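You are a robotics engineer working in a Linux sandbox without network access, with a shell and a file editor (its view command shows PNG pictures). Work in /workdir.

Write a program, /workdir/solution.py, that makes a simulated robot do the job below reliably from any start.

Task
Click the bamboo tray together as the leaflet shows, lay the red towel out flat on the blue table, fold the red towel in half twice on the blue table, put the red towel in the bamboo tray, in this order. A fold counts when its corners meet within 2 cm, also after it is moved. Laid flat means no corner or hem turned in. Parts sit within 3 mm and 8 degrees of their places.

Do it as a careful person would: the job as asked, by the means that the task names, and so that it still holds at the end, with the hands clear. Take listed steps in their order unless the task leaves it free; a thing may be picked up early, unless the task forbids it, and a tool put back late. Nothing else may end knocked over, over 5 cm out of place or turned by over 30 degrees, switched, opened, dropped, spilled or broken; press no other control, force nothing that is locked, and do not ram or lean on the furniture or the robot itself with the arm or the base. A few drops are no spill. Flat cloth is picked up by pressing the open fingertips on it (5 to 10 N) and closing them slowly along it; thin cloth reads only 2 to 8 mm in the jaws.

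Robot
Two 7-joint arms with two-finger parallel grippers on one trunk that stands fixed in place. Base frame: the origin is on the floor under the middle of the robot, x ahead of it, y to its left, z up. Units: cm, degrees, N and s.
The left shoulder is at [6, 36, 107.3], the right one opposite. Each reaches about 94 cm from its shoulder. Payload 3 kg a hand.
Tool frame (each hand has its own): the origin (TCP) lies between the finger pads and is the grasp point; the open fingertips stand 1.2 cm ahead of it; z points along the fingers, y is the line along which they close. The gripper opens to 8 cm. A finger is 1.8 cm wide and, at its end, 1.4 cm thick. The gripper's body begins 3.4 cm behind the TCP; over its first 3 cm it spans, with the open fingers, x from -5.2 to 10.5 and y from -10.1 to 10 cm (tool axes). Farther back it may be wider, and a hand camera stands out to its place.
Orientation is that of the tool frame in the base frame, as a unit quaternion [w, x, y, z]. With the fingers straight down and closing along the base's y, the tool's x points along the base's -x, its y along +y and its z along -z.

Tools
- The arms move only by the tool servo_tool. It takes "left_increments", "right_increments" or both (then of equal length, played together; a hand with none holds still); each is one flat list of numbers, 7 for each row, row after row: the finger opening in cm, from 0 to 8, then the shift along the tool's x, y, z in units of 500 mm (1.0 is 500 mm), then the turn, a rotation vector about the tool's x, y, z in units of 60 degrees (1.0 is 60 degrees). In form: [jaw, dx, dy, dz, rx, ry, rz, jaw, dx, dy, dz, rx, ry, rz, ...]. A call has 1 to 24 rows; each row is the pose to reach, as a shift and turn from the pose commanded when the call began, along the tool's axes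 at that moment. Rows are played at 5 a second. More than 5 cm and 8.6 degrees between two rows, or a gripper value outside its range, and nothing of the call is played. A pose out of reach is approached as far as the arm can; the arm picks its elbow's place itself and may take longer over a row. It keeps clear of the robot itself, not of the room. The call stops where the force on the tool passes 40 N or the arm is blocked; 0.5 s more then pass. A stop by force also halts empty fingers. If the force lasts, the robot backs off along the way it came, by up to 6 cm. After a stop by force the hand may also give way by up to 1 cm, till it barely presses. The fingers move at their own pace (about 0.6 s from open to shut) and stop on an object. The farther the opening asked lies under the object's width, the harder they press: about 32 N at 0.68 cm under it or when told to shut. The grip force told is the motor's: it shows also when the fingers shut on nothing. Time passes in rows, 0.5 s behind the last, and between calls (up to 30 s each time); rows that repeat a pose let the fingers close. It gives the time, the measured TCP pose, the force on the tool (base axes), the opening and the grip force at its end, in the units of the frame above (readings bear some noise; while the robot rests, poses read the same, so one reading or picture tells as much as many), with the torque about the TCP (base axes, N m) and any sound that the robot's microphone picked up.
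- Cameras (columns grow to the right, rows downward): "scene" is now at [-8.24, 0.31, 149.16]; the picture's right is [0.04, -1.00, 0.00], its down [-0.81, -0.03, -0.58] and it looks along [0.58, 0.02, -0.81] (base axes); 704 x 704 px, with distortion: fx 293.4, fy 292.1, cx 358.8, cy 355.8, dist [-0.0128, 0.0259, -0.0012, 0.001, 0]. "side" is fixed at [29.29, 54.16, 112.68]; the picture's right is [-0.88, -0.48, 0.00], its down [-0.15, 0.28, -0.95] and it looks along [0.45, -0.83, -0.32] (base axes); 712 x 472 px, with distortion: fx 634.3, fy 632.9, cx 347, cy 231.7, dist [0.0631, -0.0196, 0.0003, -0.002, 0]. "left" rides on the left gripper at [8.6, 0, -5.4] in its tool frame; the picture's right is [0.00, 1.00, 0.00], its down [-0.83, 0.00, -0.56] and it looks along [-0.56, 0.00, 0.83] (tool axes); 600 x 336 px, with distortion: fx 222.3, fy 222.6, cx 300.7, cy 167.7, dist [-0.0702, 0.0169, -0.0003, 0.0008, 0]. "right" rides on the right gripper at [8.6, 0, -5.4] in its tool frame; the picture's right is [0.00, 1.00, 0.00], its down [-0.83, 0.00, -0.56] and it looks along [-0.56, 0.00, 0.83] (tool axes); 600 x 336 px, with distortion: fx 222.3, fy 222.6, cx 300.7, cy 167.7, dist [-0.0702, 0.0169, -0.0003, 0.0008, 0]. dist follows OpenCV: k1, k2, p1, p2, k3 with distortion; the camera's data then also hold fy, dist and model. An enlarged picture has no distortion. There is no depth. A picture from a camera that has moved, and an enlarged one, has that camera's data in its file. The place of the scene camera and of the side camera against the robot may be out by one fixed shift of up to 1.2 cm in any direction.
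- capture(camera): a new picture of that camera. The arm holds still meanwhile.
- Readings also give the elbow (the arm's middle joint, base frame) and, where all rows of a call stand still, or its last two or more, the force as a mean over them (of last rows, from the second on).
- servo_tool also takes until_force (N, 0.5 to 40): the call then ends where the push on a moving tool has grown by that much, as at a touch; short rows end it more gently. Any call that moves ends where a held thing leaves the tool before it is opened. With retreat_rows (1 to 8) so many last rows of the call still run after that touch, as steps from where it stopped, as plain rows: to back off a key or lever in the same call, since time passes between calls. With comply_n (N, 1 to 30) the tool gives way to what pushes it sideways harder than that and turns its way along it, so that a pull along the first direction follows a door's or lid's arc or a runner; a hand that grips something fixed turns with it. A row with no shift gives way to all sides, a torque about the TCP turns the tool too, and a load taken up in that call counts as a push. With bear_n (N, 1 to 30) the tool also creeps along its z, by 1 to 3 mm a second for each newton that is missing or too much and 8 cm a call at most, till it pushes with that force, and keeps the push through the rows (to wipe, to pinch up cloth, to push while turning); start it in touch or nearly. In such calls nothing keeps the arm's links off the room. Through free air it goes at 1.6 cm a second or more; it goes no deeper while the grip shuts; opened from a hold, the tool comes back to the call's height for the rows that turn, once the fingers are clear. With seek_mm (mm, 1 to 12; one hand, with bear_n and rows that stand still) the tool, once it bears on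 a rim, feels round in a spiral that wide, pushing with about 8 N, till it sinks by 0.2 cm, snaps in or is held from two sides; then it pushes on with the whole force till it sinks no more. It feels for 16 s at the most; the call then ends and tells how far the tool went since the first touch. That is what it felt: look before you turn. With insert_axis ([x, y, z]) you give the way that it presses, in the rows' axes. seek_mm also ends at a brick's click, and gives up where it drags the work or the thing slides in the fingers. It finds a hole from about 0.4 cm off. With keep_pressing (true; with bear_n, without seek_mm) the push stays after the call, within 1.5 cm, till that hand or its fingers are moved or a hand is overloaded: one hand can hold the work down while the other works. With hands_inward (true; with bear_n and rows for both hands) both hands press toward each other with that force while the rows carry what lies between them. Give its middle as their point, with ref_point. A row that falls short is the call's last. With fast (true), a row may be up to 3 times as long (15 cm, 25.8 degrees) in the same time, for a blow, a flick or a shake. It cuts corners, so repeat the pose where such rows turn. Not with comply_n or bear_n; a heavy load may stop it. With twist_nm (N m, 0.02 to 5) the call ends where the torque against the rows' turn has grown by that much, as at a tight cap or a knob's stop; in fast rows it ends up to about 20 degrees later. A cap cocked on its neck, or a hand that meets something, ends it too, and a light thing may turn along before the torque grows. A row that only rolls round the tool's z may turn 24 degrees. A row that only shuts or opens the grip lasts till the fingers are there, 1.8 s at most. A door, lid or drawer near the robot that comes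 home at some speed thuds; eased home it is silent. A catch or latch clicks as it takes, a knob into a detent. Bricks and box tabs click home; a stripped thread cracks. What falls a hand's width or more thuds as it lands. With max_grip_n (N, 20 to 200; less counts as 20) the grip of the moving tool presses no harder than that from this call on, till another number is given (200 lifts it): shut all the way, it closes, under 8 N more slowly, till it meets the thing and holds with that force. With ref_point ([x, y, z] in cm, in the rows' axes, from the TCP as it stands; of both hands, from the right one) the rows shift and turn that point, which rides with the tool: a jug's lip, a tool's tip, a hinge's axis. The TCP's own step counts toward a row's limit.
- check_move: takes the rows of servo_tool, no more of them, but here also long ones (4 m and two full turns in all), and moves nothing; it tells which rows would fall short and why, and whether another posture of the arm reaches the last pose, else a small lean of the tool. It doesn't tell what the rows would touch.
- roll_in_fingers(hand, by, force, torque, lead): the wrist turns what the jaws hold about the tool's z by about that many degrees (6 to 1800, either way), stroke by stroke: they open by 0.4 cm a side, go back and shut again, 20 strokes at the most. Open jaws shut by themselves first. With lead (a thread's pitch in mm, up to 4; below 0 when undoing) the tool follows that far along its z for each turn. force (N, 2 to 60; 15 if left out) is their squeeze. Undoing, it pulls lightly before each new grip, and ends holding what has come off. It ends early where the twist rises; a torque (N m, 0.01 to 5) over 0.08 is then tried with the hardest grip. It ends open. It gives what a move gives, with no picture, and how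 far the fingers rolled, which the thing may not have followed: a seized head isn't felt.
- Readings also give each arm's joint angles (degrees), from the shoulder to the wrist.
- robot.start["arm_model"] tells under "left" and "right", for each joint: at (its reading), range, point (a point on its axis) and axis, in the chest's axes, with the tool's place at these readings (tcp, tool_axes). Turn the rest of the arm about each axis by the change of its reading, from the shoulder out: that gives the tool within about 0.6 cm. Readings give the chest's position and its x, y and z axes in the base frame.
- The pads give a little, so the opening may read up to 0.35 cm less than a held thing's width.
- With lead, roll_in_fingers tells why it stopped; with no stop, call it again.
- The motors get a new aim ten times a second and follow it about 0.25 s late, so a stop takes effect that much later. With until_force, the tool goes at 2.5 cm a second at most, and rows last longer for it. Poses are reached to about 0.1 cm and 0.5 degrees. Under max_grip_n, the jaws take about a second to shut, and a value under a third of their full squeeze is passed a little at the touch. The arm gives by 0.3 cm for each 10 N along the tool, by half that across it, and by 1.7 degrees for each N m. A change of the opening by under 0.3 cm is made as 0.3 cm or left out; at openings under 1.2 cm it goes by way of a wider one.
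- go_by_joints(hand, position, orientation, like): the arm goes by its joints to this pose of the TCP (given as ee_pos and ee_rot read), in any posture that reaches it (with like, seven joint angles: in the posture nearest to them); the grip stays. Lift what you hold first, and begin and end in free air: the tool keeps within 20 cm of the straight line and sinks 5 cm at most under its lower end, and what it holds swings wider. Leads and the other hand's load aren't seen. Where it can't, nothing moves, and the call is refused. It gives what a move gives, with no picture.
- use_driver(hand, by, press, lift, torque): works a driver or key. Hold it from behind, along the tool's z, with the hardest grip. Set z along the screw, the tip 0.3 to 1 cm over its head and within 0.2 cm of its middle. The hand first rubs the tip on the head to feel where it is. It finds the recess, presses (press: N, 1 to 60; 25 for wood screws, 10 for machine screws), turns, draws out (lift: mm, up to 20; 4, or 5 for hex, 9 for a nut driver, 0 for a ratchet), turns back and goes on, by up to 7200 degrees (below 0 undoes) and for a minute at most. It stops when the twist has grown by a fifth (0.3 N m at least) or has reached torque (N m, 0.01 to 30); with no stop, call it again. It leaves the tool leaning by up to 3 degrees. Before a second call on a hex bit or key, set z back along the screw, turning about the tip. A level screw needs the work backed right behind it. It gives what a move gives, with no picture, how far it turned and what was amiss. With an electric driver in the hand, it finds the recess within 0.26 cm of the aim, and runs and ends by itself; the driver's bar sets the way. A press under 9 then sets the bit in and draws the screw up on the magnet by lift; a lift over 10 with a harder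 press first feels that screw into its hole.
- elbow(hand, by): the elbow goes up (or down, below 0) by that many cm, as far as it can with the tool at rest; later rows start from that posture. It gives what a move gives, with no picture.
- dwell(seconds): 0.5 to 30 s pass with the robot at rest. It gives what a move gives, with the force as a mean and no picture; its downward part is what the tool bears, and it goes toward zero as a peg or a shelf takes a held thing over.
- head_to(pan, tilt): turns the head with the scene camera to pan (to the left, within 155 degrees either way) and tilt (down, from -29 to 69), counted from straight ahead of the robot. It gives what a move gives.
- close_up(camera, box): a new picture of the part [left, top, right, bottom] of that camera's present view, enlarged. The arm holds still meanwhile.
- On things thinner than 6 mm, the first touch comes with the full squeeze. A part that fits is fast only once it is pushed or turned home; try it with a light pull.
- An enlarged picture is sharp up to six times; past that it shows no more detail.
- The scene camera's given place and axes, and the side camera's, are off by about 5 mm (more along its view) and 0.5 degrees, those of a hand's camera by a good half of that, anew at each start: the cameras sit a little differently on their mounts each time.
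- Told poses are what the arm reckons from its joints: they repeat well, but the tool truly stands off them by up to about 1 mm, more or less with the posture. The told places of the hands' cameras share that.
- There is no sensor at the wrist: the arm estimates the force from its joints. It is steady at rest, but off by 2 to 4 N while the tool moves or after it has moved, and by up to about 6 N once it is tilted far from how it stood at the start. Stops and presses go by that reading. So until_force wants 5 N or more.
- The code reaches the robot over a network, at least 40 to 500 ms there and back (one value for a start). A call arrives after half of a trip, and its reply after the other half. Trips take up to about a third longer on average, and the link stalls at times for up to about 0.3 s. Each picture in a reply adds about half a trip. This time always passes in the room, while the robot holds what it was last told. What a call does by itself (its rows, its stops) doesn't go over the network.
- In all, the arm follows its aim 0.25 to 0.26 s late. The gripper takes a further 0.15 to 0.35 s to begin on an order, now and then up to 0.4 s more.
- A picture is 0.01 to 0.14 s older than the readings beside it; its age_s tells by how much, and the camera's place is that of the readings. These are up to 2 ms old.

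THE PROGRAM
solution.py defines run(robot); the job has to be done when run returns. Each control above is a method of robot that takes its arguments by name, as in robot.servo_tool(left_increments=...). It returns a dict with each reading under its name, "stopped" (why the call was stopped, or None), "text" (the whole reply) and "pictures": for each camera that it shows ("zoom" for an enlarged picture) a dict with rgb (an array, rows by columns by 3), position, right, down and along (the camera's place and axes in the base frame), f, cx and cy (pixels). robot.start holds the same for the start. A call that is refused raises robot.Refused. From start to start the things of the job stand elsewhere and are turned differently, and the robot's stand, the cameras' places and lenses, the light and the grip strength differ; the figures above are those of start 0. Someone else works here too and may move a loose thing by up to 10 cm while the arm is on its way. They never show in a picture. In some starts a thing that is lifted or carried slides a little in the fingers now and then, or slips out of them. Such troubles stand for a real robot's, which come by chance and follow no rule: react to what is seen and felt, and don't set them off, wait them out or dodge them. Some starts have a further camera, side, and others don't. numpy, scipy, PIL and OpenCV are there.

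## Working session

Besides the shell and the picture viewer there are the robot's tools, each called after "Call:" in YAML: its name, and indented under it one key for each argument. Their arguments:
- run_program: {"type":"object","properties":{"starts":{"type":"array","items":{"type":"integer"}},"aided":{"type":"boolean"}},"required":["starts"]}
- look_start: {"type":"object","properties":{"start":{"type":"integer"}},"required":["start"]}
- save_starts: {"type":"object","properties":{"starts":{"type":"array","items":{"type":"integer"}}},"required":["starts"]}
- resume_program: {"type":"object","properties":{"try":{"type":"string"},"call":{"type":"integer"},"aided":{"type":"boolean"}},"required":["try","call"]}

Start 0 reads:
t: 0.0
left_ee_pos: [48.0, 6.73, 101.44]
left_ee_rot: [0.0, 0.0, 1.0, 0.0]
left_wrist_force: [0.0, 0.0, 0.0]
left_torque: [0.0, 0.0, 0.0]
left_gripper_width: 7.99
left_finger_force: 0.1
left_joint angles: [29.5, -2.2, 5.4, 130.0, 0.2, 52.2, 34.7]
left_elbow: [11.7, 31.88, 139.19]
right_ee_pos: [41.08, -40.36, 107.73]
right_ee_rot: [-0.001, -0.001, 1.0, 0.0]
right_wrist_force: [0.0, 0.0, 0.0]
right_torque: [0.0, 0.0, 0.0]
right_gripper_width: 7.99
right_finger_force: 0.1
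right_joint angles: [-6.4, -35.4, -0.7, 151.3, -0.4, 64.1, -6.8]
right_elbow: [-5.48, -34.79, 137.8]
chest position: [0.0, 0.02, 107.3]
chest axes: [[1.0, 0.0004, 0.0], [-0.0004, 1.0, 0.0], [0.0, 0.0, 1.0]]
head pan, tilt: [2.1, 54.5]
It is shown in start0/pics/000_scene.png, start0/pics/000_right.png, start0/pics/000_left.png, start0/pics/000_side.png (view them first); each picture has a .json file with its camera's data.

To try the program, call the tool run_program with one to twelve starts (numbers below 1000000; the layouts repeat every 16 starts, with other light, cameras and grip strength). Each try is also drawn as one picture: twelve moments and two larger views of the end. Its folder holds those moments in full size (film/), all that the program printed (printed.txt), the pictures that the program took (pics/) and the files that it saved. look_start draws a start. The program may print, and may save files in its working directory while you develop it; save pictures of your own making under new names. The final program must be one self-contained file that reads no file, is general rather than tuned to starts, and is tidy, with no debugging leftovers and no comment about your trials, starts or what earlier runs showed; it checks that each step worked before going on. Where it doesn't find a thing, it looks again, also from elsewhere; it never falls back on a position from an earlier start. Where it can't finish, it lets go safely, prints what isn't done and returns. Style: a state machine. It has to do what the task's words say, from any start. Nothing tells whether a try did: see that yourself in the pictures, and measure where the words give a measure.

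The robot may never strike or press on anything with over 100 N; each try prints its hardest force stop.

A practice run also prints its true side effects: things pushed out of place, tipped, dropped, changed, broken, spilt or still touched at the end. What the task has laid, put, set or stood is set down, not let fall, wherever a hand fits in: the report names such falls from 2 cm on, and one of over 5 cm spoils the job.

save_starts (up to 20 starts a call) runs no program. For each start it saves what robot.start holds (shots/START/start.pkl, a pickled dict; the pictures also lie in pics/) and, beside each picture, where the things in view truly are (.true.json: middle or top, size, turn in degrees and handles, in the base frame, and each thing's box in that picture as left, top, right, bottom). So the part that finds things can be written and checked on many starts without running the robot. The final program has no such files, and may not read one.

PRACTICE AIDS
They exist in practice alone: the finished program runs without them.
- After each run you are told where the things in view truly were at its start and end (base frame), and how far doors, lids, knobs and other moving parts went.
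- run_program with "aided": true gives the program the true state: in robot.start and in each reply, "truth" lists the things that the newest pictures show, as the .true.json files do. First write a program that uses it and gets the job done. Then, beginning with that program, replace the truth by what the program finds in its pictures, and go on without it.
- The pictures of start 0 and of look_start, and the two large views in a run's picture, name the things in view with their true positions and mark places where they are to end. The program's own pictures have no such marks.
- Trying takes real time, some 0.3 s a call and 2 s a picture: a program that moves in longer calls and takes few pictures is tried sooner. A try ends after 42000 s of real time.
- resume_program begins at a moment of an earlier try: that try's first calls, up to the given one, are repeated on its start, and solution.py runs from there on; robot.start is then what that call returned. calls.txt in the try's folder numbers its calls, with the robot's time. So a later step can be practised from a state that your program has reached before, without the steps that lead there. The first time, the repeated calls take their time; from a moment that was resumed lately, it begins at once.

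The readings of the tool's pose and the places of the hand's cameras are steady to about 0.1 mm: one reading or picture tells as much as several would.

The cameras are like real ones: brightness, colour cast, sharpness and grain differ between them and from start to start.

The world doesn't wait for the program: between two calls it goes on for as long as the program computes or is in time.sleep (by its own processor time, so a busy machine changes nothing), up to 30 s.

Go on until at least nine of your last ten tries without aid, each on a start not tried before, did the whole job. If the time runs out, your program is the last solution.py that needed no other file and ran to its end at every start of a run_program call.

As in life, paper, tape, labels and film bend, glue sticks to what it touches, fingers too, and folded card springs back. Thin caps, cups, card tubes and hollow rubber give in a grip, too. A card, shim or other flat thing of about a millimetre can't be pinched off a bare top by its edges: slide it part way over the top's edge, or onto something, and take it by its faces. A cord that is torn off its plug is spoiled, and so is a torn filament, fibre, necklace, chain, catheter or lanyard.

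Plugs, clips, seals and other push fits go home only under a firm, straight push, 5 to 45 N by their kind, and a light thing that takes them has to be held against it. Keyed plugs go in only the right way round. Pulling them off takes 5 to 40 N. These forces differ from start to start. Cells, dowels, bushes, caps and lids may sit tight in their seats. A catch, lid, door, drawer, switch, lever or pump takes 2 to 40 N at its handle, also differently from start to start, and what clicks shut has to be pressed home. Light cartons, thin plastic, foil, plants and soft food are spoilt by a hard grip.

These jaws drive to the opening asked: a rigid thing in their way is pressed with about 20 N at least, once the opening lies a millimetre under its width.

```bash
cd /workdir; ls -laR . | head -50; cat start0/pics/*.json; nproc; free -g; python3 -V; python3 -c "import cv2, scipy, numpy; print(cv2.__version__, scipy.__version__, numpy.__version__)"
```

```text
.:
total 16
drwxr-xr-x  4 agent agent 4096 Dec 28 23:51 .
drwxr-xr-x 22 root  root  4096 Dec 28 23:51 ..
drwxr-xr-x  2 agent agent 4096 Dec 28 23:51 pics
drwxr-xr-x  3 agent agent 4096 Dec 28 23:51 start0

./pics:
total 8
drwxr-xr-x 2 agent agent 4096 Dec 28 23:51 .
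drwxr-xr-x 4 agent agent 4096 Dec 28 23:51 ..

./start0:
total 12
drwxr-xr-x 3 agent agent 4096 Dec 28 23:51 .
drwxr-xr-x 4 agent agent 4096 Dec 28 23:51 ..
drwxr-xr-x 2 agent agent 4096 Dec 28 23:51 pics

./start0/pics:
total 1692
drwxr-xr-x 2 agent agent   4096 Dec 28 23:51 .
drwxr-xr-x 3 agent agent   4096 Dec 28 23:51 ..
-rw-r--r-- 1 agent agent    270 Jan  1  1970 000_left.json
-rw-r--r-- 1 agent agent 234132 Jan  1  1970 000_left.png
-rw-r--r-- 1 agent agent    274 Jan  1  1970 000_right.json
-rw-r--r-- 1 agent agent 234675 Jan  1  1970 000_right.png
-rw-r--r-- 1 agent agent    271 Jan  1  1970 000_scene.json
-rw-r--r-- 1 agent agent 715778 Jan  1  1970 000_scene.png
-rw-r--r-- 1 agent agent    275 Jan  1  1970 000_side.json
-rw-r--r-- 1 agent agent 513557 Jan  1  1970 000_side.png
{"position": [39.44, 6.78, 106.8], "right": [-0.0008, 1.0, 0.0001], "down": [0.8277, 0.0006, 0.5612], "along": [0.5612, 0.0006, -0.8277], "f": 222.3, "cx": 300.7, "cy": 167.7, "fy": 222.6, "dist": [-0.0702, 0.0169, -0.0003, 0.0008, 0], "model": "radial", "age_s": 0.045}{"position": [32.48, -40.34, 113.23], "right": [-0.0011, 1.0, -0.0004], "down": [0.8281, 0.0011, 0.5607], "along": [0.5607, 0.0004, -0.8281], "f": 222.3, "cx": 300.7, "cy": 167.7, "fy": 222.6, "dist": [-0.0702, 0.0169, -0.0003, 0.0008, 0], "model": "radial", "age_s": 0.041}{"position": [-8.24, 0.31, 149.16], "right": [0.0379, -0.9993, 0.0], "down": [-0.814, -0.0308, -0.5801], "along": [0.5797, 0.022, -0.8146], "f": 293.4, "cx": 358.8, "cy": 355.8, "fy": 292.1, "dist": [-0.0128, 0.0259, -0.0012, 0.001, 0], "model": "radial", "age_s": 0.039}{"position": [29.29, 54.16, 112.68], "right": [-0.8775, -0.4796, 0.0], "down": [-0.1539, 0.2815, -0.9471], "along": [0.4543, -0.8311, -0.3208], "f": 634.3, "cx": 347.0, "cy": 231.7, "fy":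 632.9, "dist": [0.0631, -0.0196, 0.0003, -0.002, 0], "model": "radial", "age_s": 0.023}2
               total        used        free      shared  buff/cache   available
Mem:               3           0           3           0           0           3
Swap:              0           0           0
Python 3.13.15
4.12.0 1.16.1 2.3.5
```

View /workdir/start0/pics/000_scene.png

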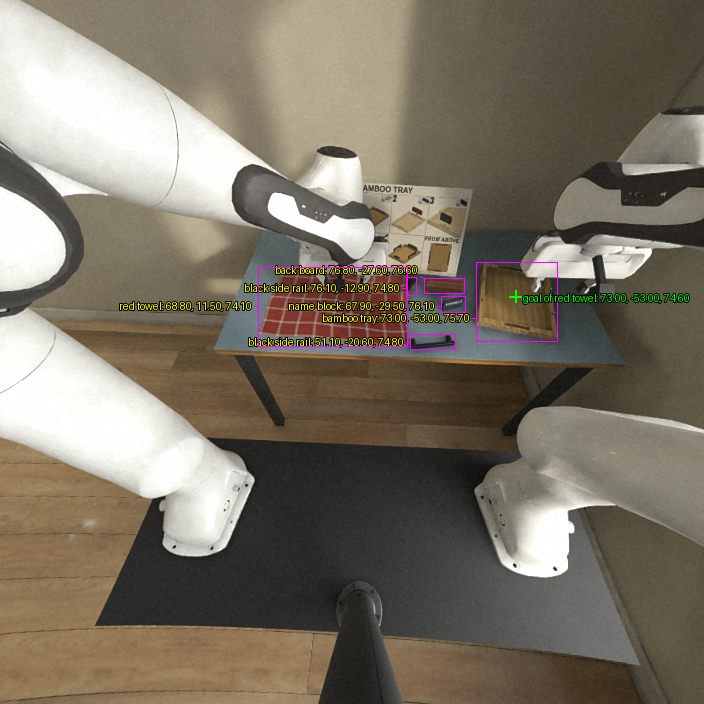

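View /workdir/start0/pics/000_right.png

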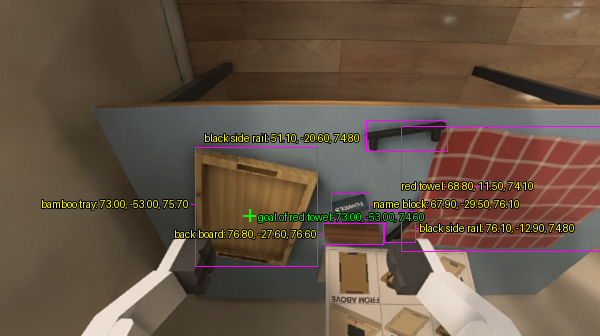

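View /workdir/start0/pics/000_left.png

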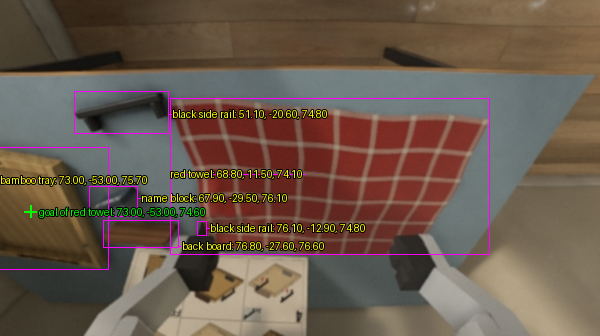

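View /workdir/start0/pics/000_side.png

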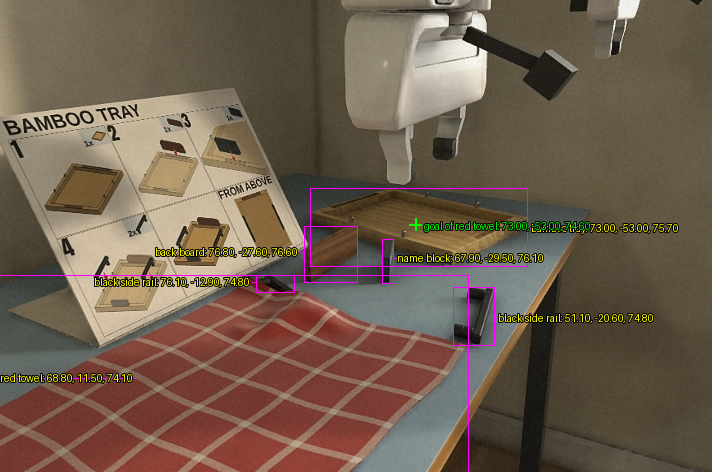

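Call:
save_starts:
  starts: [0,1,2,3,4,5,6,7,8,9,10,11,12,13,14,15]

```text
shots/0: start.pkl, pics/000_scene.true.json, pics/000_right.true.json, pics/000_left.true.json, pics/000_side.true.json
shots/1: start.pkl, pics/000_scene.true.json, pics/000_right.true.json, pics/000_left.true.json, pics/000_side.true.json
shots/2: start.pkl, pics/000_scene.true.json, pics/000_right.true.json, pics/000_left.true.json, pics/000_side.true.json
shots/3: start.pkl, pics/000_scene.true.json, pics/000_right.true.json, pics/000_left.true.json, pics/000_side.true.json
shots/4: start.pkl, pics/000_scene.true.json, pics/000_right.true.json, pics/000_left.true.json, pics/000_side.true.json
shots/5: start.pkl, pics/000_scene.true.json, pics/000_right.true.json, pics/000_left.true.json, pics/000_side.true.json
shots/6: start.pkl, pics/000_scene.true.json, pics/000_right.true.json, pics/000_left.true.json, pics/000_side.true.json
shots/7: start.pkl, pics/000_scene.true.json, pics/000_right.true.json, pics/000_left.true.json, pics/000_side.true.json
shots/8: start.pkl, pics/000_scene.true.json, pics/000_right.true.json, pics/000_left.true.json, pics/000_side.true.json
shots/9: start.pkl, pics/000_scene.true.json, pics/000_right.true.json, pics/000_left.true.json, pics/000_side.true.json
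shots/10: start.pkl, pics/000_scene.true.json, pics/000_right.true.json, pics/000_left.true.json, pics/000_side.true.json
shots/11: start.pkl, pics/000_scene.true.json, pics/000_right.true.json, pics/000_left.true.json, pics/000_side.true.json
shots/12: start.pkl, pics/000_scene.true.json, pics/000_right.true.json, pics/000_left.true.json, pics/000_side.true.json
shots/13: start.pkl, pics/000_scene.true.json, pics/000_right.true.json, pics/000_left.true.json, pics/000_side.true.json
shots/14: start.pkl, pics/000_scene.true.json, pics/000_right.true.json, pics/000_left.true.json, pics/000_side.true.json
shots/15: start.pkl, pics/000_scene.true.json, pics/000_right.true.json, pics/000_left.true.json, pics/000_side.true.json
```

```bash
cd /workdir; ls -R shots/0; cat shots/0/pics/000_scene.true.json; echo; python3 -c "
import pickle
s=pickle.load(open('shots/0/start.pkl','rb'))
for k,v in s.items():
    if k=='pictures':
        for c,p in v.items(): print(c,{a:(b.shape if a=='rgb' else b) for a,b in p.items()})
    else: print(k,v)
"
```

```text
shots/0:
pics
start.pkl

shots/0/pics:
000_left.json
000_left.png
000_left.true.json
000_right.json
000_right.png
000_right.true.json
000_scene.json
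000_scene.png
000_scene.true.json
000_side.json
000_side.png
000_side.true.json
{"time_s": 0.0, "things": [{"name": "bamboo tray", "centre": [73.0, -53.0, 75.7], "size": [24.8, 32.8, 3.5], "yaw": -104.0, "tilt": 0, "foot_top_z": [74.0, 77.5], "box": [476, 262, 557, 341]}, {"name": "back board", "centre": [76.8, -27.6, 76.6], "size": [14.0, 1.2, 5.2], "yaw": -92.0, "tilt": 0, "foot_top_z": [74.0, 79.2], "box": [424, 278, 464, 293]}, {"name": "name block", "centre": [67.9, -29.5, 76.1], "size": [8.0, 1.2, 4.2], "yaw": -69.0, "tilt": 0, "foot_top_z": [74.0, 78.2], "box": [441, 296, 465, 312]}, {"name": "black side rail", "centre": [76.1, -12.9, 74.8], "size": [1.6, 14.8, 3.5], "yaw": -117.0, "tilt": 94, "foot_top_z": [73.9, 75.7], "box": [406, 277, 416, 295]}, {"name": "black side rail", "centre": [51.1, -20.6, 74.8], "size": [1.6, 14.8, 3.5], "yaw": -170.0, "tilt": 94, "foot_top_z": [73.9, 75.7], "box": [410, 334, 455, 349]}, {"name": "red towel", "centre": [68.8, 11.5, 74.1], "corners": [[49.5, -12.9, 74.1], [84.3, -14.3, 76.0], [87.9, 34.9, 74.1], [52.5, 37.0, 74.1]], "top_z": 76.0, "own_corners": [[49.5, -12.9, 74.1], [84.3, -14.3, 76.0], [87.9, 34.9, 74.1], [52.5, 37.0, 74.1]], "lies_open": 1.0, "box": [258, 267, 407, 346]}, {"name": "blue table", "top": [81.5, -15.0, 74.0], "size": [128.0, 70.0], "yaw": -90.0}, {"name": "bamboo tray", "top": [73.0, -53.0, 74.6], "size": [22.0, 28.8], "yaw": -104.0}]}
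stopped None
text t: 0.0
left_ee_pos: [48.0, 6.73, 101.44]
left_ee_rot: [0.0, 0.0, 1.0, 0.0]
left_wrist_force: [0.0, 0.0, 0.0]
left_torque: [0.0, 0.0, 0.0]
left_gripper_width: 7.99
left_finger_force: 0.1
left_joint angles: [29.5, -2.2, 5.4, 130.0, 0.2, 52.2, 34.7]
left_elbow: [11.7, 31.88, 139.19]
right_ee_pos: [41.08, -40.36, 107.73]
right_ee_rot: [-0.001, -0.001, 1.0, 0.0]
right_wrist_force: [0.0, 0.0, 0.0]
right_torque: [0.0, 0.0, 0.0]
right_gripper_width: 7.99
right_finger_force: 0.1
right_joint angles: [-6.4, -35.4, -0.7, 151.3, -0.4, 64.1, -6.8]
right_elbow: [-5.48, -34.79, 137.8]
chest position: [0.0, 0.02, 107.3]
chest axes: [[1.0, 0.0004, 0.0], [-0.0004, 1.0, 0.0], [0.0, 0.0, 1.0]]
head pan, tilt: [2.1, 54.5]
t 0.0
left_ee_pos [48.0, 6.73, 101.44]
left_ee_rot [0.0, 0.0, 1.0, 0.0]
left_wrist_force [0.0, 0.0, 0.0]
left_torque [0.0, 0.0, 0.0]
left_gripper_width 7.99
left_finger_force 0.1
left_joint angles [29.5, -2.2, 5.4, 130.0, 0.2, 52.2, 34.7]
left_elbow [11.7, 31.88, 139.19]
right_ee_pos [41.08, -40.36, 107.73]
right_ee_rot [-0.001, -0.001, 1.0, 0.0]
right_wrist_force [0.0, 0.0, 0.0]
right_torque [0.0, 0.0, 0.0]
right_gripper_width 7.99
right_finger_force 0.1
right_joint angles [-6.4, -35.4, -0.7, 151.3, -0.4, 64.1, -6.8]
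right_elbow [-5.48, -34.79, 137.8]
chest position [0.0, 0.02, 107.3]
chest axes [[1.0, 0.0004, 0.0], [-0.0004, 1.0, 0.0], [0.0, 0.0, 1.0]]
head pan, tilt [2.1, 54.5]
scene {'position': array([ -8.24,   0.31, 149.16]), 'right': array([ 0.0379, -0.9993,  0.    ]), 'down': array([-0.814 , -0.0308, -0.5801]), 'along': array([ 0.5797,  0.022 , -0.8146]), 'f': 293.4, 'cx': 358.8, 'cy': 355.8, 'fy': 292.1, 'dist': array([-0.0128,  0.0259, -0.0012,  0.001 ,  0.    ]), 'model': 'radial', 'age_s': 0.039, 'rgb': (704, 704, 3)}
right {'position': array([ 32.48, -40.34, 113.23]), 'right': array([-1.1e-03,  1.0e+00, -4.0e-04]), 'down': array([0.8281, 0.0011, 0.5607]), 'along': array([ 5.607e-01,  4.000e-04, -8.281e-01]), 'f': 222.3, 'cx': 300.7, 'cy': 167.7, 'fy': 222.6, 'dist': array([-0.0702,  0.0169, -0.0003,  0.0008,  0.    ]), 'model': 'radial', 'age_s': 0.041, 'rgb': (336, 600, 3)}
left {'position': array([ 39.44,   6.78, 106.8 ]), 'right': array([-8.e-04,  1.e+00,  1.e-04]), 'down': array([8.277e-01, 6.000e-04, 5.612e-01]), 'along': array([ 5.612e-01,  6.000e-04, -8.277e-01]), 'f': 222.3, 'cx': 300.7, 'cy': 167.7, 'fy': 222.6, 'dist': array([-0.0702,  0.0169, -0.0003,  0.0008,  0.    ]), 'model': 'radial', 'age_s': 0.045, 'rgb': (336, 600, 3)}
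side {'position': array([ 29.29,  54.16, 112.68]), 'right': array([-0.8775, -0.4796,  0.    ]), 'down': array([-0.1539,  0.2815, -0.9471]), 'along': array([ 0.4543, -0.8311, -0.3208]), 'f': 634.3, 'cx': 347.0, 'cy': 231.7, 'fy': 632.9, 'dist': array([ 0.0631, -0.0196,  0.0003, -0.002 ,  0.    ]), 'model': 'radial', 'age_s': 0.023, 'rgb': (472, 712, 3)}
arm_model {'left': {'at': [29.45, -2.19, 5.39, 130.02, 0.25, 52.2, 34.69], 'range': [[-164.0, 164.0], [-99.0, 99.0], [-164.0, 164.0], [6.0, 174.0], [-164.0, 164.0], [-33.0, 179.0], [-209.0, 119.0]], 'point': [[6.0, 36.0, 0.0], [6.0, 36.0, 0.0], [4.95, 36.59, 31.58], [11.72, 31.88, 31.89], [40.79, 11.72, 14.85], [40.79, 11.72, 14.85], [48.02, 6.71, 4.14]], 'axis': [[0.0, 0.0, -1.0], [0.4917, 0.8708, 0.0], [0.0332, -0.0188, -0.9993], [0.5713, 0.8207, 0.0036], [-0.6494, 0.4493, 0.6135], [0.5691, 0.8223, 0.0002], [0.0005, -0.0005, 1.0]], 'slides': [False, False, False, False, False, False, False], 'tcp': [48.02, 6.72, -5.86], 'tool_axes': [[-1.0, 0.0, 0.0005], [0.0, 1.0, 0.0005], [-0.0005, 0.0005, -1.0]]}, 'right': {'at': [-6.38, -35.38, -0.66, 151.34, -0.42, 64.12, -6.76], 'range': [[-164.0, 164.0], [-99.0, 99.0], [-164.0, 164.0], [6.0, 174.0], [-164.0, 164.0], [-33.0, 179.0], [-209.0, 119.0]], 'point': [[6.0, -36.0, 0.0], [6.0, -36.0, 0.0], [-12.18, -33.97, 25.76], [-5.51, -34.81, 30.54], [32.36, -39.34, 21.14], [32.36, -39.34, 21.14], [41.08, -40.37, 10.43]], 'axis': [[0.0, 0.0, 1.0], [0.1112, 0.9938, 0.0], [-0.5754, 0.0644, 0.8153], [0.1205, 0.9927, 0.0066], [0.8928, -0.1054, -0.4379], [0.1173, 0.9931, 0.0001], [-0.0015, 0.0002, -1.0]], 'slides': [False, False, False, False, False, False, False], 'tcp': [41.07, -40.37, 0.43], 'tool_axes': [[-1.0, -0.0005, 0.0015], [-0.0005, 1.0, 0.0002], [-0.0015, 0.0002, -1.0]]}}
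```

```bash
cd /workdir; python3 -c "
import json,glob
for i in range(16):
    seen={}
    for f in glob.glob(f'shots/{i}/pics/*.true.json'):
        d=json.load(open(f))
        for t in (d if isinstance(d,list) else d.get('things',[])):
            t=dict(t); t.pop('box',None)
            seen[json.dumps(t)]=1
    print(i)
    for k in sorted(seen): print('   ',k)
" | head -60
```

```text
0
    {"name": "back board", "centre": [76.8, -27.6, 76.6], "size": [14.0, 1.2, 5.2], "yaw": -92.0, "tilt": 0, "foot_top_z": [74.0, 79.2]}
    {"name": "bamboo tray", "centre": [73.0, -53.0, 75.7], "size": [24.8, 32.8, 3.5], "yaw": -104.0, "tilt": 0, "foot_top_z": [74.0, 77.5]}
    {"name": "bamboo tray", "top": [73.0, -53.0, 74.6], "size": [22.0, 28.8], "yaw": -104.0}
    {"name": "black side rail", "centre": [51.1, -20.6, 74.8], "size": [1.6, 14.8, 3.5], "yaw": -170.0, "tilt": 94, "foot_top_z": [73.9, 75.7]}
    {"name": "black side rail", "centre": [76.1, -12.9, 74.8], "size": [1.6, 14.8, 3.5], "yaw": -117.0, "tilt": 94, "foot_top_z": [73.9, 75.7]}
    {"name": "blue table", "top": [81.5, -15.0, 74.0], "size": [128.0, 70.0], "yaw": -90.0}
    {"name": "name block", "centre": [67.9, -29.5, 76.1], "size": [8.0, 1.2, 4.2], "yaw": -69.0, "tilt": 0, "foot_top_z": [74.0, 78.2]}
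    {"name": "red towel", "centre": [68.8, 11.5, 74.1], "corners": [[49.5, -12.9, 74.1], [84.3, -14.3, 76.0], [87.9, 34.9, 74.1], [52.5, 37.0, 74.1]], "top_z": 76.0, "own_corners": [[49.5, -12.9, 74.1], [84.3, -14.3, 76.0], [87.9, 34.9, 74.1], [52.5, 37.0, 74.1]], "lies_open": 1.0}
1
    {"name": "back board", "centre": [66.3, -9.3, 76.7], "size": [14.0, 1.2, 5.2], "yaw": -92.0, "tilt": 1, "foot_top_z": [74.0, 79.4]}
    {"name": "bamboo tray", "centre": [58.2, -40.5, 75.7], "size": [24.8, 32.8, 3.5], "yaw": 73.0, "tilt": 0, "foot_top_z": [74.0, 77.5]}
    {"name": "bamboo tray", "top": [58.2, -40.5, 74.6], "size": [22.0, 28.8], "yaw": 73.0}
    {"name": "black side rail", "centre": [40.4, -14.1, 75.7], "size": [1.6, 14.8, 3.5], "yaw": -119.0, "tilt": 0, "foot_top_z": [74.0, 77.5]}
    {"name": "black side rail", "centre": [74.2, -6.9, 74.8], "size": [1.6, 14.8, 3.5], "yaw": 10.0, "tilt": 94, "foot_top_z": [73.9, 75.7]}
    {"name": "blue table", "top": [66.5, -5.0, 74.0], "size": [128.0, 70.0], "yaw": -90.0}
    {"name": "name block", "centre": [56.6, -13.0, 76.1], "size": [8.0, 1.2, 4.2], "yaw": -89.0, "tilt": 0, "foot_top_z": [74.0, 78.2]}
    {"name": "red towel", "centre": [53.7, 18.4, 74.1], "corners": [[31.8, -3.6, 74.1], [66.9, -8.9, 74.1], [75.3, 39.5, 74.1], [40.2, 45.7, 74.1]], "top_z": 74.9, "own_corners": [[31.8, -3.6, 74.1], [66.9, -8.9, 74.1], [75.3, 39.5, 74.1], [40.2, 45.7, 74.1]], "lies_open": 1.0}
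2
    {"name": "back board", "centre": [64.8, -7.1, 76.6], "size": [14.0, 1.2, 5.2], "yaw": -109.0, "tilt": 0, "foot_top_z": [74.0, 79.2]}
    {"name": "bamboo tray", "centre": [66.9, -37.5, 75.7], "size": [24.8, 32.8, 3.5], "yaw": 35.0, "tilt": 0, "foot_top_z": [74.0, 77.5]}
    {"name": "bamboo tray", "top": [66.9, -37.5, 74.6], "size": [22.0, 28.8], "yaw": 35.0}
    {"name": "black side rail", "centre": [49.9, -11.4, 74.8], "size": [1.6, 14.8, 3.5], "yaw": 86.0, "tilt": 94, "foot_top_z": [73.9, 75.7]}
    {"name": "black side rail", "centre": [50.4, -4.5, 74.8], "size": [1.6, 14.8, 3.5], "yaw": 86.0, "tilt": 94, "foot_top_z": [73.9, 75.7]}
    {"name": "blue table", "top": [76.5, 0.0, 74.0], "size": [128.0, 70.0], "yaw": -90.0}
    {"name": "leaflet", "centre": [100.6, -0.8, 87.3], "size": [42.0, 19.3, 26.5], "yaw": -90.0, "tilt": 0, "foot_top_z": [74.0, 100.5]}
    {"name": "name block", "centre": [71.9, -3.6, 76.2], "size": [8.0, 1.2, 4.2], "yaw": -118.0, "tilt": 1, "foot_top_z": [74.0, 78.3]}
    {"name": "red towel", "centre": [63.8, 24.8, 74.1], "corners": [[45.9, 49.3, 74.1], [45.8, -0.7, 74.1], [81.2, -0.6, 74.1], [81.4, 49.2, 74.1]], "top_z": 74.2, "own_corners": [[45.8, -0.7, 74.1], [81.2, -0.6, 74.1], [81.4, 49.2, 74.1], [45.9, 49.3, 74.1]], "lies_open": 1.0}
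3
    {"name": "back board", "centre": [78.5, -9.9, 76.6], "size": [14.0, 1.2, 5.2], "yaw": -61.0, "tilt": 0, "foot_top_z": [74.0, 79.2]}
    {"name": "bamboo tray", "centre": [64.5, -40.5, 75.7], "size": [24.8, 32.8, 3.5], "yaw": 79.0, "tilt": 0, "foot_top_z": [74.0, 77.5]}
    {"name": "bamboo tray", "top": [64.5, -40.5, 74.6], "size": [22.0, 28.8], "yaw": 79.0}
    {"name": "black side rail", "centre": [58.4, -17.8, 74.8], "size": [1.6, 14.8, 3.5], "yaw": -100.0, "tilt": 94, "foot_top_z": [73.9, 75.7]}
    {"name": "blue table", "top": [76.5, -5.0, 74.0], "size": [128.0, 70.0], "yaw": -90.0}
    {"name": "name block", "centre": [50.6, -4.5, 76.2], "size": [8.0, 1.2, 4.2], "yaw": -173.0, "tilt": 1, "foot_top_z": [74.0, 78.4]}
    {"name": "red towel", "centre": [64.2, 21.8, 74.2], "corners": [[41.0, 41.4, 74.1], [52.9, -6.9, 74.1], [86.9, 1.2, 74.4], [75.5, 49.8, 74.1]], "top_z": 75.9, "own_corners": [[52.9, -6.9, 74.1], [86.9, 1.2, 74.4], [75.5, 49.8, 74.1], [41.0, 41.4, 74.1]], "lies_open": 1.0}
4
    {"name": "back board", "centre": [67.3, -5.2, 76.6], "size": [14.0, 1.2, 5.2], "yaw": -83.0, "tilt": 0, "foot_top_z": [74.0, 79.2]}
    {"name": "bamboo tray", "centre": [60.2, -40.1, 75.7], "size": [24.8, 32.8, 3.5], "yaw": 30.0, "tilt": 0, "foot_top_z": [74.0, 77.5]}
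    {"name": "bamboo tray", "top": [60.2, -40.1, 74.6], "size": [22.0, 28.8], "yaw": 30.0}
    {"name": "black side rail", "centre": [46.3, -0.1, 74.8], "size": [1.6, 14.8, 3.5], "yaw": -93.0, "tilt": 94, "foot_top_z": [73.9, 75.7]}
    {"name": "black side rail", "centre": [57.2, -9.5, 74.8], "size": [1.6, 14.8, 3.5], "yaw": 180.0, "tilt": 94, "foot_top_z": [73.9, 75.7]}
    {"name": "blue table", "top": [71.5, 0.0, 74.0], "size": [128.0, 70.0], "yaw": -90.0}
    {"name": "leaflet", "centre": [92.3, 0.7, 87.3], "size": [42.0, 19.3, 26.5], "yaw": -95.0, "tilt": 0, "foot_top_z": [74.0, 100.5]}
    {"name": "name block", "centre": [72.2, -3.0, 76.1], "size": [8.0, 1.2, 4.2], "yaw": -103.0, "tilt": 0, "foot_top_z": [74.0, 78.2]}
    {"name": "red towel", "centre": [59.0, 20.1, 75.9], "corners": [[49.6, 30.2, 76.2], [49.5, 10.5, 75.2], [70.0, 12.7, 74.5], [70.1, 26.8, 74.1]], "top_z": 80.2, "own_corners": [[49.6, 30.2, 76.2], [51.1, 10.4, 74.1], [70.0, 12.7, 74.5], [70.1, 26.8, 74.1]], "lies_open": 0.23}
5
    {"name": "back board", "centre": [73.8, -6.5, 76.6], "size": [14.0, 1.2, 5.2], "yaw": -96.0, "tilt": 0, "foot_top_z": [74.0, 79.2]}
    {"name": "bamboo tray", "centre": [57.3, -37.8, 75.7], "size": [24.8, 32.8, 3.5], "yaw": 75.0, "tilt": 0, "foot_top_z": [74.0, 77.5]}
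    {"name": "bamboo tray", "top": [57.3, -37.8, 74.6], "size": [22.0, 28.8], "yaw": 75.0}
    {"name": "black side rail", "centre": [49.1, -0.9, 74.8], "size": [1.6, 14.8, 3.5], "yaw": -136.0, "tilt": 94, "foot_top_z": [73.9, 75.7]}
    {"name": "black side rail", "centre": [54.4, -14.7, 74.8], "size": [1.6, 14.8, 3.5], "yaw": 115.0, "tilt": 94, "foot_top_z": [73.9, 75.7]}
    {"name": "blue table", "top": [71.5, 0.0, 74.0], "size": [128.0, 70.0], "yaw": -90.0}
    {"name": "leaflet", "centre": [91.1, 0.8, 87.3], "size": [42.0, 19.3, 26.5], "yaw": -85.0, "tilt": 0, "foot_top_z": [74.0, 100.5]}
    {"name": "name block", "centre": [67.5, -9.2, 76.1], "size": [8.0, 1.2, 4.2], "yaw": -56.0, "tilt": 0, "foot_top_z": [74.0, 78.2]}
    {"name": "red towel", "centre": [57.6, 24.2, 74.1], "corners": [[33.5, 42.6, 73.8], [47.7, -5.0, 75.8], [81.3, 4.8, 75.2], [67.5, 52.7, 74.1]], "top_z": 76.4, "own_corners": [[47.7, -5.0, 75.8], [81.3, 4.8, 75.2], [67.5, 52.7, 74.1], [33.5, 42.6, 73.8]], "lies_open": 1.0}
6
    {"name": "back board", "centre": [75.6, -14.5, 76.6], "size": [14.0, 1.2, 5.2], "yaw": -64.0, "tilt": 0, "foot_top_z": [74.0, 79.2]}
    {"name": "bamboo tray", "centre": [71.5, -47.8, 75.7], "size": [24.8, 32.8, 3.5], "yaw": 87.0, "tilt": 0, "foot_top_z": [74.0, 77.5]}
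    {"name": "bamboo tray", "top": [71.5, -47.8, 74.6], "size": [22.0, 28.8], "yaw": 87.0}Traceback (most recent call last):
  File "<string>", line 11, in <module>
    for k in sorted(seen): print('   ',k)
                           ~~~~~^^^^^^^^^
BrokenPipeError: [Errno 32] Broken pipe
```

```bash
cd /workdir; mkdir -p dev; cat > dev/truth.py <<'E'
import json,glob,pickle,sys
def truth(i):
    seen={}
    for f in glob.glob(f'/workdir/shots/{i}/pics/*.true.json'):
        d=json.load(open(f))
        for t in d['things']:
            t=dict(t); t.pop('box',None)
            seen[json.dumps(t)]=t
    return [seen[k] for k in sorted(seen)]
if __name__=='__main__':
  for i in map(int,sys.argv[1:]):
    s=pickle.load(open(f'/workdir/shots/{i}/start.pkl','rb'))
    print(i,'L',s['left_ee_pos'],s['left_ee_rot'],'R',s['right_ee_pos'],s['right_ee_rot'],'chest',s['chest position'],'head',s['head pan, tilt'],'cam',s['pictures']['scene']['position'],list(s['pictures']), [ (p['rgb'].shape[:2],p['f']) for p in s['pictures'].values()])
    for t in truth(i):
        if t['name']=='red towel': print('    towel',t['own_corners'],t['top_z'],t['lies_open'])
        elif 'top' in t:
            if t['name']!='bamboo tray': print('   ',t['name'],t['top'],t['size'],t['yaw'])
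        else: print('   ',t['name'],t['centre'],t['size'],t['yaw'],t['tilt'])
E
python3 dev/truth.py $(seq 0 15)
```

```text
0 L [48.0, 6.73, 101.44] [0.0, 0.0, 1.0, 0.0] R [41.08, -40.36, 107.73] [-0.001, -0.001, 1.0, 0.0] chest [0.0, 0.02, 107.3] head [2.1, 54.5] cam [ -8.24   0.31 149.16] ['scene', 'right', 'left', 'side'] [((704, 704), 293.4), ((336, 600), 222.3), ((336, 600), 222.3), ((472, 712), 634.3)]
    back board [76.8, -27.6, 76.6] [14.0, 1.2, 5.2] -92.0 0
    bamboo tray [73.0, -53.0, 75.7] [24.8, 32.8, 3.5] -104.0 0
    black side rail [51.1, -20.6, 74.8] [1.6, 14.8, 3.5] -170.0 94
    black side rail [76.1, -12.9, 74.8] [1.6, 14.8, 3.5] -117.0 94
    blue table [81.5, -15.0, 74.0] [128.0, 70.0] -90.0
    name block [67.9, -29.5, 76.1] [8.0, 1.2, 4.2] -69.0 0
    towel [[49.5, -12.9, 74.1], [84.3, -14.3, 76.0], [87.9, 34.9, 74.1], [52.5, 37.0, 74.1]] 76.0 1.0
1 L [48.16, 5.95, 103.86] [0.0, 0.0, 1.0, 0.0] R [46.78, -35.17, 98.47] [0.0, 0.0, 1.0, 0.0] chest [0.01, -0.0, 107.31] head [-2.8, 51.2] cam [ -7.85  -0.41 149.63] ['scene', 'right', 'left', 'side'] [((704, 704), 338.5), ((336, 600), 222.3), ((336, 600), 222.3), ((472, 712), 616.6)]
    back board [66.3, -9.3, 76.7] [14.0, 1.2, 5.2] -92.0 1
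    bamboo tray [58.2, -40.5, 75.7] [24.8, 32.8, 3.5] 73.0 0
    black side rail [40.4, -14.1, 75.7] [1.6, 14.8, 3.5] -119.0 0
    black side rail [74.2, -6.9, 74.8] [1.6, 14.8, 3.5] 10.0 94
    blue table [66.5, -5.0, 74.0] [128.0, 70.0] -90.0
    name block [56.6, -13.0, 76.1] [8.0, 1.2, 4.2] -89.0 0
    towel [[31.8, -3.6, 74.1], [66.9, -8.9, 74.1], [75.3, 39.5, 74.1], [40.2, 45.7, 74.1]] 74.9 1.0
2 L [63.7, 19.47, 98.36] [0.001, -0.001, 1.0, 0.0] R [58.87, -36.9, 97.89] [0.0, -0.001, 1.0, 0.0] chest [-0.0, -0.0, 107.3] head [0.9, 46.1] cam [-7.2800e+00  1.3000e-01  1.5042e+02] ['scene', 'right', 'left', 'side'] [((704, 704), 334.1), ((336, 600), 222.3), ((336, 600), 222.3), ((472, 712), 634.3)]
    back board [64.8, -7.1, 76.6] [14.0, 1.2, 5.2] -109.0 0
    bamboo tray [66.9, -37.5, 75.7] [24.8, 32.8, 3.5] 35.0 0
    black side rail [49.9, -11.4, 74.8] [1.6, 14.8, 3.5] 86.0 94
    black side rail [50.4, -4.5, 74.8] [1.6, 14.8, 3.5] 86.0 94
    blue table [76.5, 0.0, 74.0] [128.0, 70.0] -90.0
    leaflet [100.6, -0.8, 87.3] [42.0, 19.3, 26.5] -90.0 0
    name block [71.9, -3.6, 76.2] [8.0, 1.2, 4.2] -118.0 1
    towel [[45.8, -0.7, 74.1], [81.2, -0.6, 74.1], [81.4, 49.2, 74.1], [45.9, 49.3, 74.1]] 74.2 1.0
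3 L [52.14, 11.83, 106.92] [0.0, 0.0, 1.0, 0.0] R [51.14, -28.52, 106.15] [0.0, 0.0, 1.0, 0.0] chest [0.0, -0.01, 107.29] head [-4.5, 37.7] cam [ -6.56  -0.77 151.82] ['scene', 'right', 'left', 'side'] [((704, 704), 276.4), ((336, 600), 222.3), ((336, 600), 222.3), ((472, 712), 625.9)]
    back board [78.5, -9.9, 76.6] [14.0, 1.2, 5.2] -61.0 0
    bamboo tray [64.5, -40.5, 75.7] [24.8, 32.8, 3.5] 79.0 0
    black side rail [58.4, -17.8, 74.8] [1.6, 14.8, 3.5] -100.0 94
    blue table [76.5, -5.0, 74.0] [128.0, 70.0] -90.0
    name block [50.6, -4.5, 76.2] [8.0, 1.2, 4.2] -173.0 1
    towel [[52.9, -6.9, 74.1], [86.9, 1.2, 74.4], [75.5, 49.8, 74.1], [41.0, 41.4, 74.1]] 75.9 1.0
4 L [55.64, 13.78, 106.06] [0.0, -0.001, 1.0, 0.0] R [54.29, -23.32, 103.89] [0.0, -0.001, 1.0, 0.0] chest [-0.01, 0.0, 107.28] head [-0.9, 51.0] cam [-7.8100e+00 -1.3000e-01  1.4967e+02] ['scene', 'right', 'left', 'side'] [((704, 704), 359.0), ((336, 600), 222.3), ((336, 600), 222.3), ((472, 712), 619.9)]
    back board [67.3, -5.2, 76.6] [14.0, 1.2, 5.2] -83.0 0
    bamboo tray [60.2, -40.1, 75.7] [24.8, 32.8, 3.5] 30.0 0
    black side rail [46.3, -0.1, 74.8] [1.6, 14.8, 3.5] -93.0 94
    black side rail [57.2, -9.5, 74.8] [1.6, 14.8, 3.5] 180.0 94
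    blue table [71.5, 0.0, 74.0] [128.0, 70.0] -90.0
    leaflet [92.3, 0.7, 87.3] [42.0, 19.3, 26.5] -95.0 0
    name block [72.2, -3.0, 76.1] [8.0, 1.2, 4.2] -103.0 0
    towel [[49.6, 30.2, 76.2], [51.1, 10.4, 74.1], [70.0, 12.7, 74.5], [70.1, 26.8, 74.1]] 80.2 0.23
5 L [61.43, 19.81, 97.98] [-0.001, -0.001, 1.0, 0.0] R [57.39, -30.55, 102.47] [0.0, -0.001, 1.0, 0.0] chest [-0.0, -0.01, 107.32] head [-1.1, 57.7] cam [-8.6500e+00 -1.4000e-01  1.4871e+02] ['scene', 'right', 'left', 'side'] [((704, 704), 352.7), ((336, 600), 222.3), ((336, 600), 222.3), ((472, 712), 634.3)]
    back board [73.8, -6.5, 76.6] [14.0, 1.2, 5.2] -96.0 0
    bamboo tray [57.3, -37.8, 75.7] [24.8, 32.8, 3.5] 75.0 0
    black side rail [49.1, -0.9, 74.8] [1.6, 14.8, 3.5] -136.0 94
    black side rail [54.4, -14.7, 74.8] [1.6, 14.8, 3.5] 115.0 94
    blue table [71.5, 0.0, 74.0] [128.0, 70.0] -90.0
    leaflet [91.1, 0.8, 87.3] [42.0, 19.3, 26.5] -85.0 0
    name block [67.5, -9.2, 76.1] [8.0, 1.2, 4.2] -56.0 0
    towel [[47.7, -5.0, 75.8], [81.3, 4.8, 75.2], [67.5, 52.7, 74.1], [33.5, 42.6, 73.8]] 76.4 1.0
6 L [56.68, 13.37, 106.63] [0.0, 0.0, 1.0, 0.0] R [57.71, -31.66, 108.48] [0.0, -0.001, 1.0, 0.0] chest [0.01, 0.02, 107.3] head [-4.6, 51.5] cam [ -7.9   -0.69 149.59] ['scene', 'right', 'left', 'side'] [((704, 704), 278.0), ((336, 600), 222.3), ((336, 600), 222.3), ((472, 712), 634.3)]
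    back board [75.6, -14.5, 76.6] [14.0, 1.2, 5.2] -64.0 0
    bamboo tray [71.5, -47.8, 75.7] [24.8, 32.8, 3.5] 87.0 0
    black side rail [59.7, -13.1, 74.8] [1.6, 14.8, 3.5] 65.0 94
    black side rail [68.0, 1.6, 74.8] [1.6, 14.8, 3.5] -95.0 94
    blue table [76.5, -5.0, 74.0] [128.0, 70.0] -90.0
    leaflet [92.9, 1.9, 87.3] [42.0, 19.3, 26.5] -83.0 0
    name block [59.4, -23.1, 76.1] [8.0, 1.2, 4.2] -168.0 0
    towel [[54.6, 25.2, 76.2], [56.1, 5.4, 74.1], [75.0, 7.8, 74.5], [75.1, 21.8, 74.1]] 80.2 0.23
7 L [57.97, 13.51, 104.64] [0.0, 0.0, 1.0, 0.0] R [57.0, -34.09, 99.11] [0.0, 0.0, 1.0, 0.0] chest [-0.02, -0.0, 107.3] head [-3.4, 48.6] cam [ -7.56  -0.52 150.04] ['scene', 'right', 'left', 'side'] [((704, 704), 280.2), ((336, 600), 222.3), ((336, 600), 222.3), ((472, 712), 634.3)]
    back board [71.9, -5.4, 76.6] [14.0, 1.2, 5.2] -70.0 0
    bamboo tray [56.5, -39.9, 75.7] [24.8, 32.8, 3.5] 6.0 0
    black side rail [48.9, 0.1, 74.8] [1.6, 14.8, 3.5] -88.0 94
    black side rail [57.9, -12.3, 74.8] [1.6, 14.8, 3.5] -43.0 94
    blue table [71.5, -5.0, 74.0] [128.0, 70.0] -90.0
    leaflet [89.6, -12.5, 87.3] [42.0, 19.3, 26.5] -82.0 0
    name block [62.8, -3.0, 76.1] [8.0, 1.2, 4.2] 10.0 0
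    towel [[49.6, 25.2, 76.2], [51.1, 5.4, 74.1], [70.0, 7.7, 74.5], [70.1, 21.8, 74.1]] 80.2 0.23
8 L [40.82, 4.62, 108.58] [0.0, -0.001, 1.0, 0.0] R [49.24, -38.14, 102.53] [0.0, -0.001, 1.0, 0.0] chest [0.0, -0.01, 107.31] head [-5.0, 47.8] cam [ -7.5   -0.78 150.15] ['scene', 'right', 'left', 'side'] [((704, 704), 347.7), ((336, 600), 222.3), ((336, 600), 222.3), ((472, 712), 572.0)]
    back board [70.4, -18.9, 76.6] [14.0, 1.2, 5.2] -84.0 0
    bamboo tray [63.9, -47.9, 75.7] [24.8, 32.8, 3.5] -11.0 0
    black side rail [43.3, -19.7, 74.8] [1.6, 14.8, 3.5] 38.0 94
    black side rail [61.4, -16.2, 74.8] [1.6, 14.8, 3.5] 142.0 94
    blue table [71.5, -15.0, 74.0] [128.0, 70.0] -90.0
    name block [79.3, -24.4, 76.1] [8.0, 1.2, 4.2] 34.0 0
    towel [[48.7, -18.4, 74.1], [82.8, -10.1, 74.1], [71.3, 38.5, 74.1], [36.8, 30.2, 74.1]] 76.0 1.0
9 L [50.24, 17.37, 100.84] [0.0, -0.001, 1.0, 0.0] R [53.42, -28.39, 100.68] [0.001, 0.0, 1.0, 0.0] chest [0.02, -0.01, 107.31] head [3.9, 36.5] cam [ -6.45   0.68 152.03] ['scene', 'right', 'left', 'side'] [((704, 704), 278.5), ((336, 600), 222.3), ((336, 600), 222.3), ((472, 712), 634.3)]
    back board [76.1, 1.5, 76.6] [14.0, 1.2, 5.2] -78.0 0
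    bamboo tray [68.0, -25.5, 75.7] [24.8, 32.8, 3.5] -89.0 0
    black side rail [51.6, -5.8, 75.7] [1.6, 14.8, 3.5] -83.0 0
    black side rail [64.1, 10.3, 74.8] [1.6, 14.8, 3.5] 99.0 94
    blue table [76.5, 5.0, 74.0] [128.0, 70.0] -90.0
    leaflet [91.2, 11.2, 87.3] [42.0, 19.3, 26.5] -93.0 0
    name block [71.4, -9.1, 76.1] [8.0, 1.2, 4.2] -176.0 0
    towel [[54.6, 35.2, 76.2], [56.1, 15.4, 74.1], [75.0, 17.7, 74.5], [75.1, 31.8, 74.1]] 80.2 0.23
10 L [52.85, 13.99, 100.06] [-0.001, -0.002, 1.0, 0.0] R [52.44, -35.53, 108.37] [0.0, -0.001, 1.0, 0.0] chest [0.02, -0.02, 107.28] head [-4.6, 44.3] cam [ -7.14  -0.75 150.71] ['scene', 'right', 'left', 'side'] [((704, 704), 278.1), ((336, 600), 222.3), ((336, 600), 222.3), ((472, 712), 634.3)]
    back board [72.8, -8.7, 76.6] [14.0, 1.2, 5.2] -81.0 0
    bamboo tray [61.8, -47.8, 75.7] [24.8, 32.8, 3.5] 172.0 0
    black side rail [53.4, -20.7, 74.8] [1.6, 14.8, 3.5] -115.0 94
    black side rail [58.3, -5.4, 74.8] [1.6, 14.8, 3.5] 95.0 94
    name block [80.6, -15.3, 76.1] [8.0, 1.2, 4.2] 27.0 0
    towel [[54.6, 20.2, 76.2], [56.1, 0.4, 74.1], [75.0, 2.7, 74.5], [75.1, 16.8, 74.1]] 80.2 0.23
11 L [49.54, 13.65, 101.04] [0.0, 0.0, 1.0, 0.0] R [48.84, -29.74, 105.27] [0.0, 0.0, 1.0, 0.0] chest [-0.0, 0.0, 107.31] head [1.5, 56.0] cam [ -8.43   0.2  148.94] ['scene', 'right', 'left', 'side'] [((704, 704), 276.9), ((336, 600), 222.3), ((336, 600), 222.3), ((472, 712), 615.1)]
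    back board [76.5, 0.2, 76.6] [14.0, 1.2, 5.2] -80.0 0
    bamboo tray [62.7, -31.3, 75.7] [24.8, 32.8, 3.5] 179.0 0
    black side rail [58.7, 2.6, 74.8] [1.6, 14.8, 3.5] -69.0 94
    black side rail [63.3, -7.7, 74.8] [1.6, 14.8, 3.5] -103.0 94
    blue table [76.5, 0.0, 74.0] [128.0, 70.0] -90.0
    name block [84.3, -12.3, 76.1] [8.0, 1.2, 4.2] 156.0 0
    towel [[54.6, 30.2, 76.2], [56.1, 10.4, 74.1], [75.0, 12.7, 74.5], [75.1, 26.8, 74.1]] 80.2 0.23
12 L [49.89, 12.76, 103.68] [0.0, 0.0, 1.0, 0.0] R [52.65, -29.17, 100.62] [0.001, -0.001, 1.0, 0.0] chest [-0.0, -0.0, 107.32] head [-0.8, 54.2] cam [-8.200e+00 -1.200e-01  1.492e+02] ['scene', 'right', 'left', 'side'] [((704, 704), 276.4), ((336, 600), 222.3), ((336, 600), 222.3), ((472, 712), 634.3)]
    back board [78.6, -11.7, 76.6] [14.0, 1.2, 5.2] -56.0 0
    bamboo tray [65.8, -38.8, 75.7] [24.8, 32.8, 3.5] 168.0 0
    black side rail [62.1, -9.8, 74.8] [1.6, 14.8, 3.5] -104.0 94
    black side rail [64.0, 1.1, 74.8] [1.6, 14.8, 3.5] 69.0 94
    blue table [76.5, 0.0, 74.0] [128.0, 70.0] -90.0
    name block [48.2, 6.2, 76.1] [8.0, 1.2, 4.2] -33.0 0
    towel [[56.3, -5.3, 74.1], [89.8, 4.9, 74.1], [74.6, 52.5, 74.1], [40.9, 41.7, 74.1]] 75.9 1.0
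13 L [58.08, 20.94, 99.36] [0.0, 0.0, 1.0, 0.0] R [52.55, -22.95, 108.19] [0.0, -0.001, 1.0, 0.0] chest [0.0, -0.0, 107.31] head [4.5, 50.8] cam [ -7.81   0.67 149.71] ['scene', 'right', 'left', 'side'] [((704, 704), 314.6), ((336, 600), 222.3), ((336, 600), 222.3), ((472, 712), 602.1)]
    back board [77.5, -0.6, 76.6] [14.0, 1.2, 5.2] -86.0 0
    bamboo tray [68.3, -33.5, 75.7] [24.8, 32.8, 3.5] -17.0 0
    black side rail [56.3, 10.6, 74.8] [1.6, 14.8, 3.5] -84.0 94
    black side rail [56.9, -6.3, 74.8] [1.6, 14.8, 3.5] -111.0 94
    blue table [76.5, 5.0, 74.0] [128.0, 70.0] -90.0
    leaflet [90.5, 8.6, 87.3] [42.0, 19.3, 26.5] -91.0 0
    name block [74.1, 3.6, 76.1] [8.0, 1.2, 4.2] 92.0 0
    towel [[54.6, 35.2, 76.2], [56.1, 15.4, 74.1], [75.0, 17.8, 74.5], [75.1, 31.8, 74.1]] 80.2 0.23
14 L [63.39, 20.85, 98.6] [0.0, 0.0, 1.0, 0.0] R [54.36, -30.77, 102.73] [0.0, 0.0, 1.0, 0.0] chest [-0.0, -0.0, 107.31] head [-2.6, 47.3] cam [ -7.42  -0.42 150.24] ['scene', 'right', 'left', 'side'] [((704, 704), 297.1), ((336, 600), 222.3), ((336, 600), 222.3), ((472, 712), 619.2)]
    back board [83.8, -10.7, 76.6] [14.0, 1.2, 5.2] -94.0 0
    bamboo tray [75.2, -42.1, 75.7] [24.8, 32.8, 3.5] 173.0 0
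    black side rail [58.5, -4.8, 74.8] [1.6, 14.8, 3.5] 95.0 94
    black side rail [61.2, -18.8, 74.8] [1.6, 14.8, 3.5] -97.0 94
    blue table [81.5, -5.0, 74.0] [128.0, 70.0] -90.0
    leaflet [99.9, -0.9, 87.3] [42.0, 19.3, 26.5] -91.0 0
    name block [72.6, -15.4, 76.1] [8.0, 1.2, 4.2] 92.0 0
    towel [[42.5, 3.4, 69.2], [71.1, -10.8, 74.1], [92.2, 34.5, 74.1], [59.8, 49.0, 74.1]] 76.3 1.0
15 L [63.25, 4.31, 100.13] [0.0, 0.0, 1.0, 0.0] R [50.38, -39.26, 99.38] [0.0, 0.0, 1.0, 0.0] chest [0.02, -0.02, 107.3] head [-4.3, 50.1] cam [ -7.74  -0.65 149.81] ['scene', 'right', 'left', 'side'] [((704, 704), 360.2), ((336, 600), 222.3), ((336, 600), 222.3), ((472, 712), 620.8)]
    back board [76.5, -15.5, 76.6] [14.0, 1.2, 5.2] -115.0 0
    bamboo tray [67.3, -50.5, 75.7] [24.8, 32.8, 3.5] -105.0 0
    black side rail [48.9, -25.7, 74.8] [1.6, 14.8, 3.5] 131.0 94
    black side rail [52.8, -10.2, 74.8] [1.6, 14.8, 3.5] 79.0 94
    blue table [76.5, -15.0, 74.0] [128.0, 70.0] -90.0
    leaflet [97.0, -10.9, 87.3] [42.0, 19.3, 26.5] -89.0 0
    name block [62.4, -28.2, 76.1] [8.0, 1.2, 4.2] 123.0 0
    towel [[54.7, 15.1, 76.2], [56.1, -4.6, 74.1], [75.0, -2.3, 74.5], [75.1, 11.8, 74.1]] 80.2 0.23
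```

```bash
cd /workdir; python3 -c "
import pickle,cv2,numpy as np
for part in range(2):
  ims=[]
  for i in range(part*8,part*8+8):
    s=pickle.load(open(f'shots/{i}/start.pkl','rb'))
    im=s['pictures']['scene']['rgb'][:,:,::-1]
    h,w=im.shape[:2]
    c=im[int(h*.2):int(h*.62),int(w*.2):int(w*.9)]
    c=cv2.resize(c,(800,480),interpolation=cv2.INTER_CUBIC)
    cv2.putText(c,str(i),(10,30),0,1,(0,255,255),2)
    ims.append(c)
  cv2.imwrite(f'dev/m{part}.png',np.vstack([np.hstack(ims[k:k+2]) for k in range(0,8,2)]))
"
```

```text
(no output)
```

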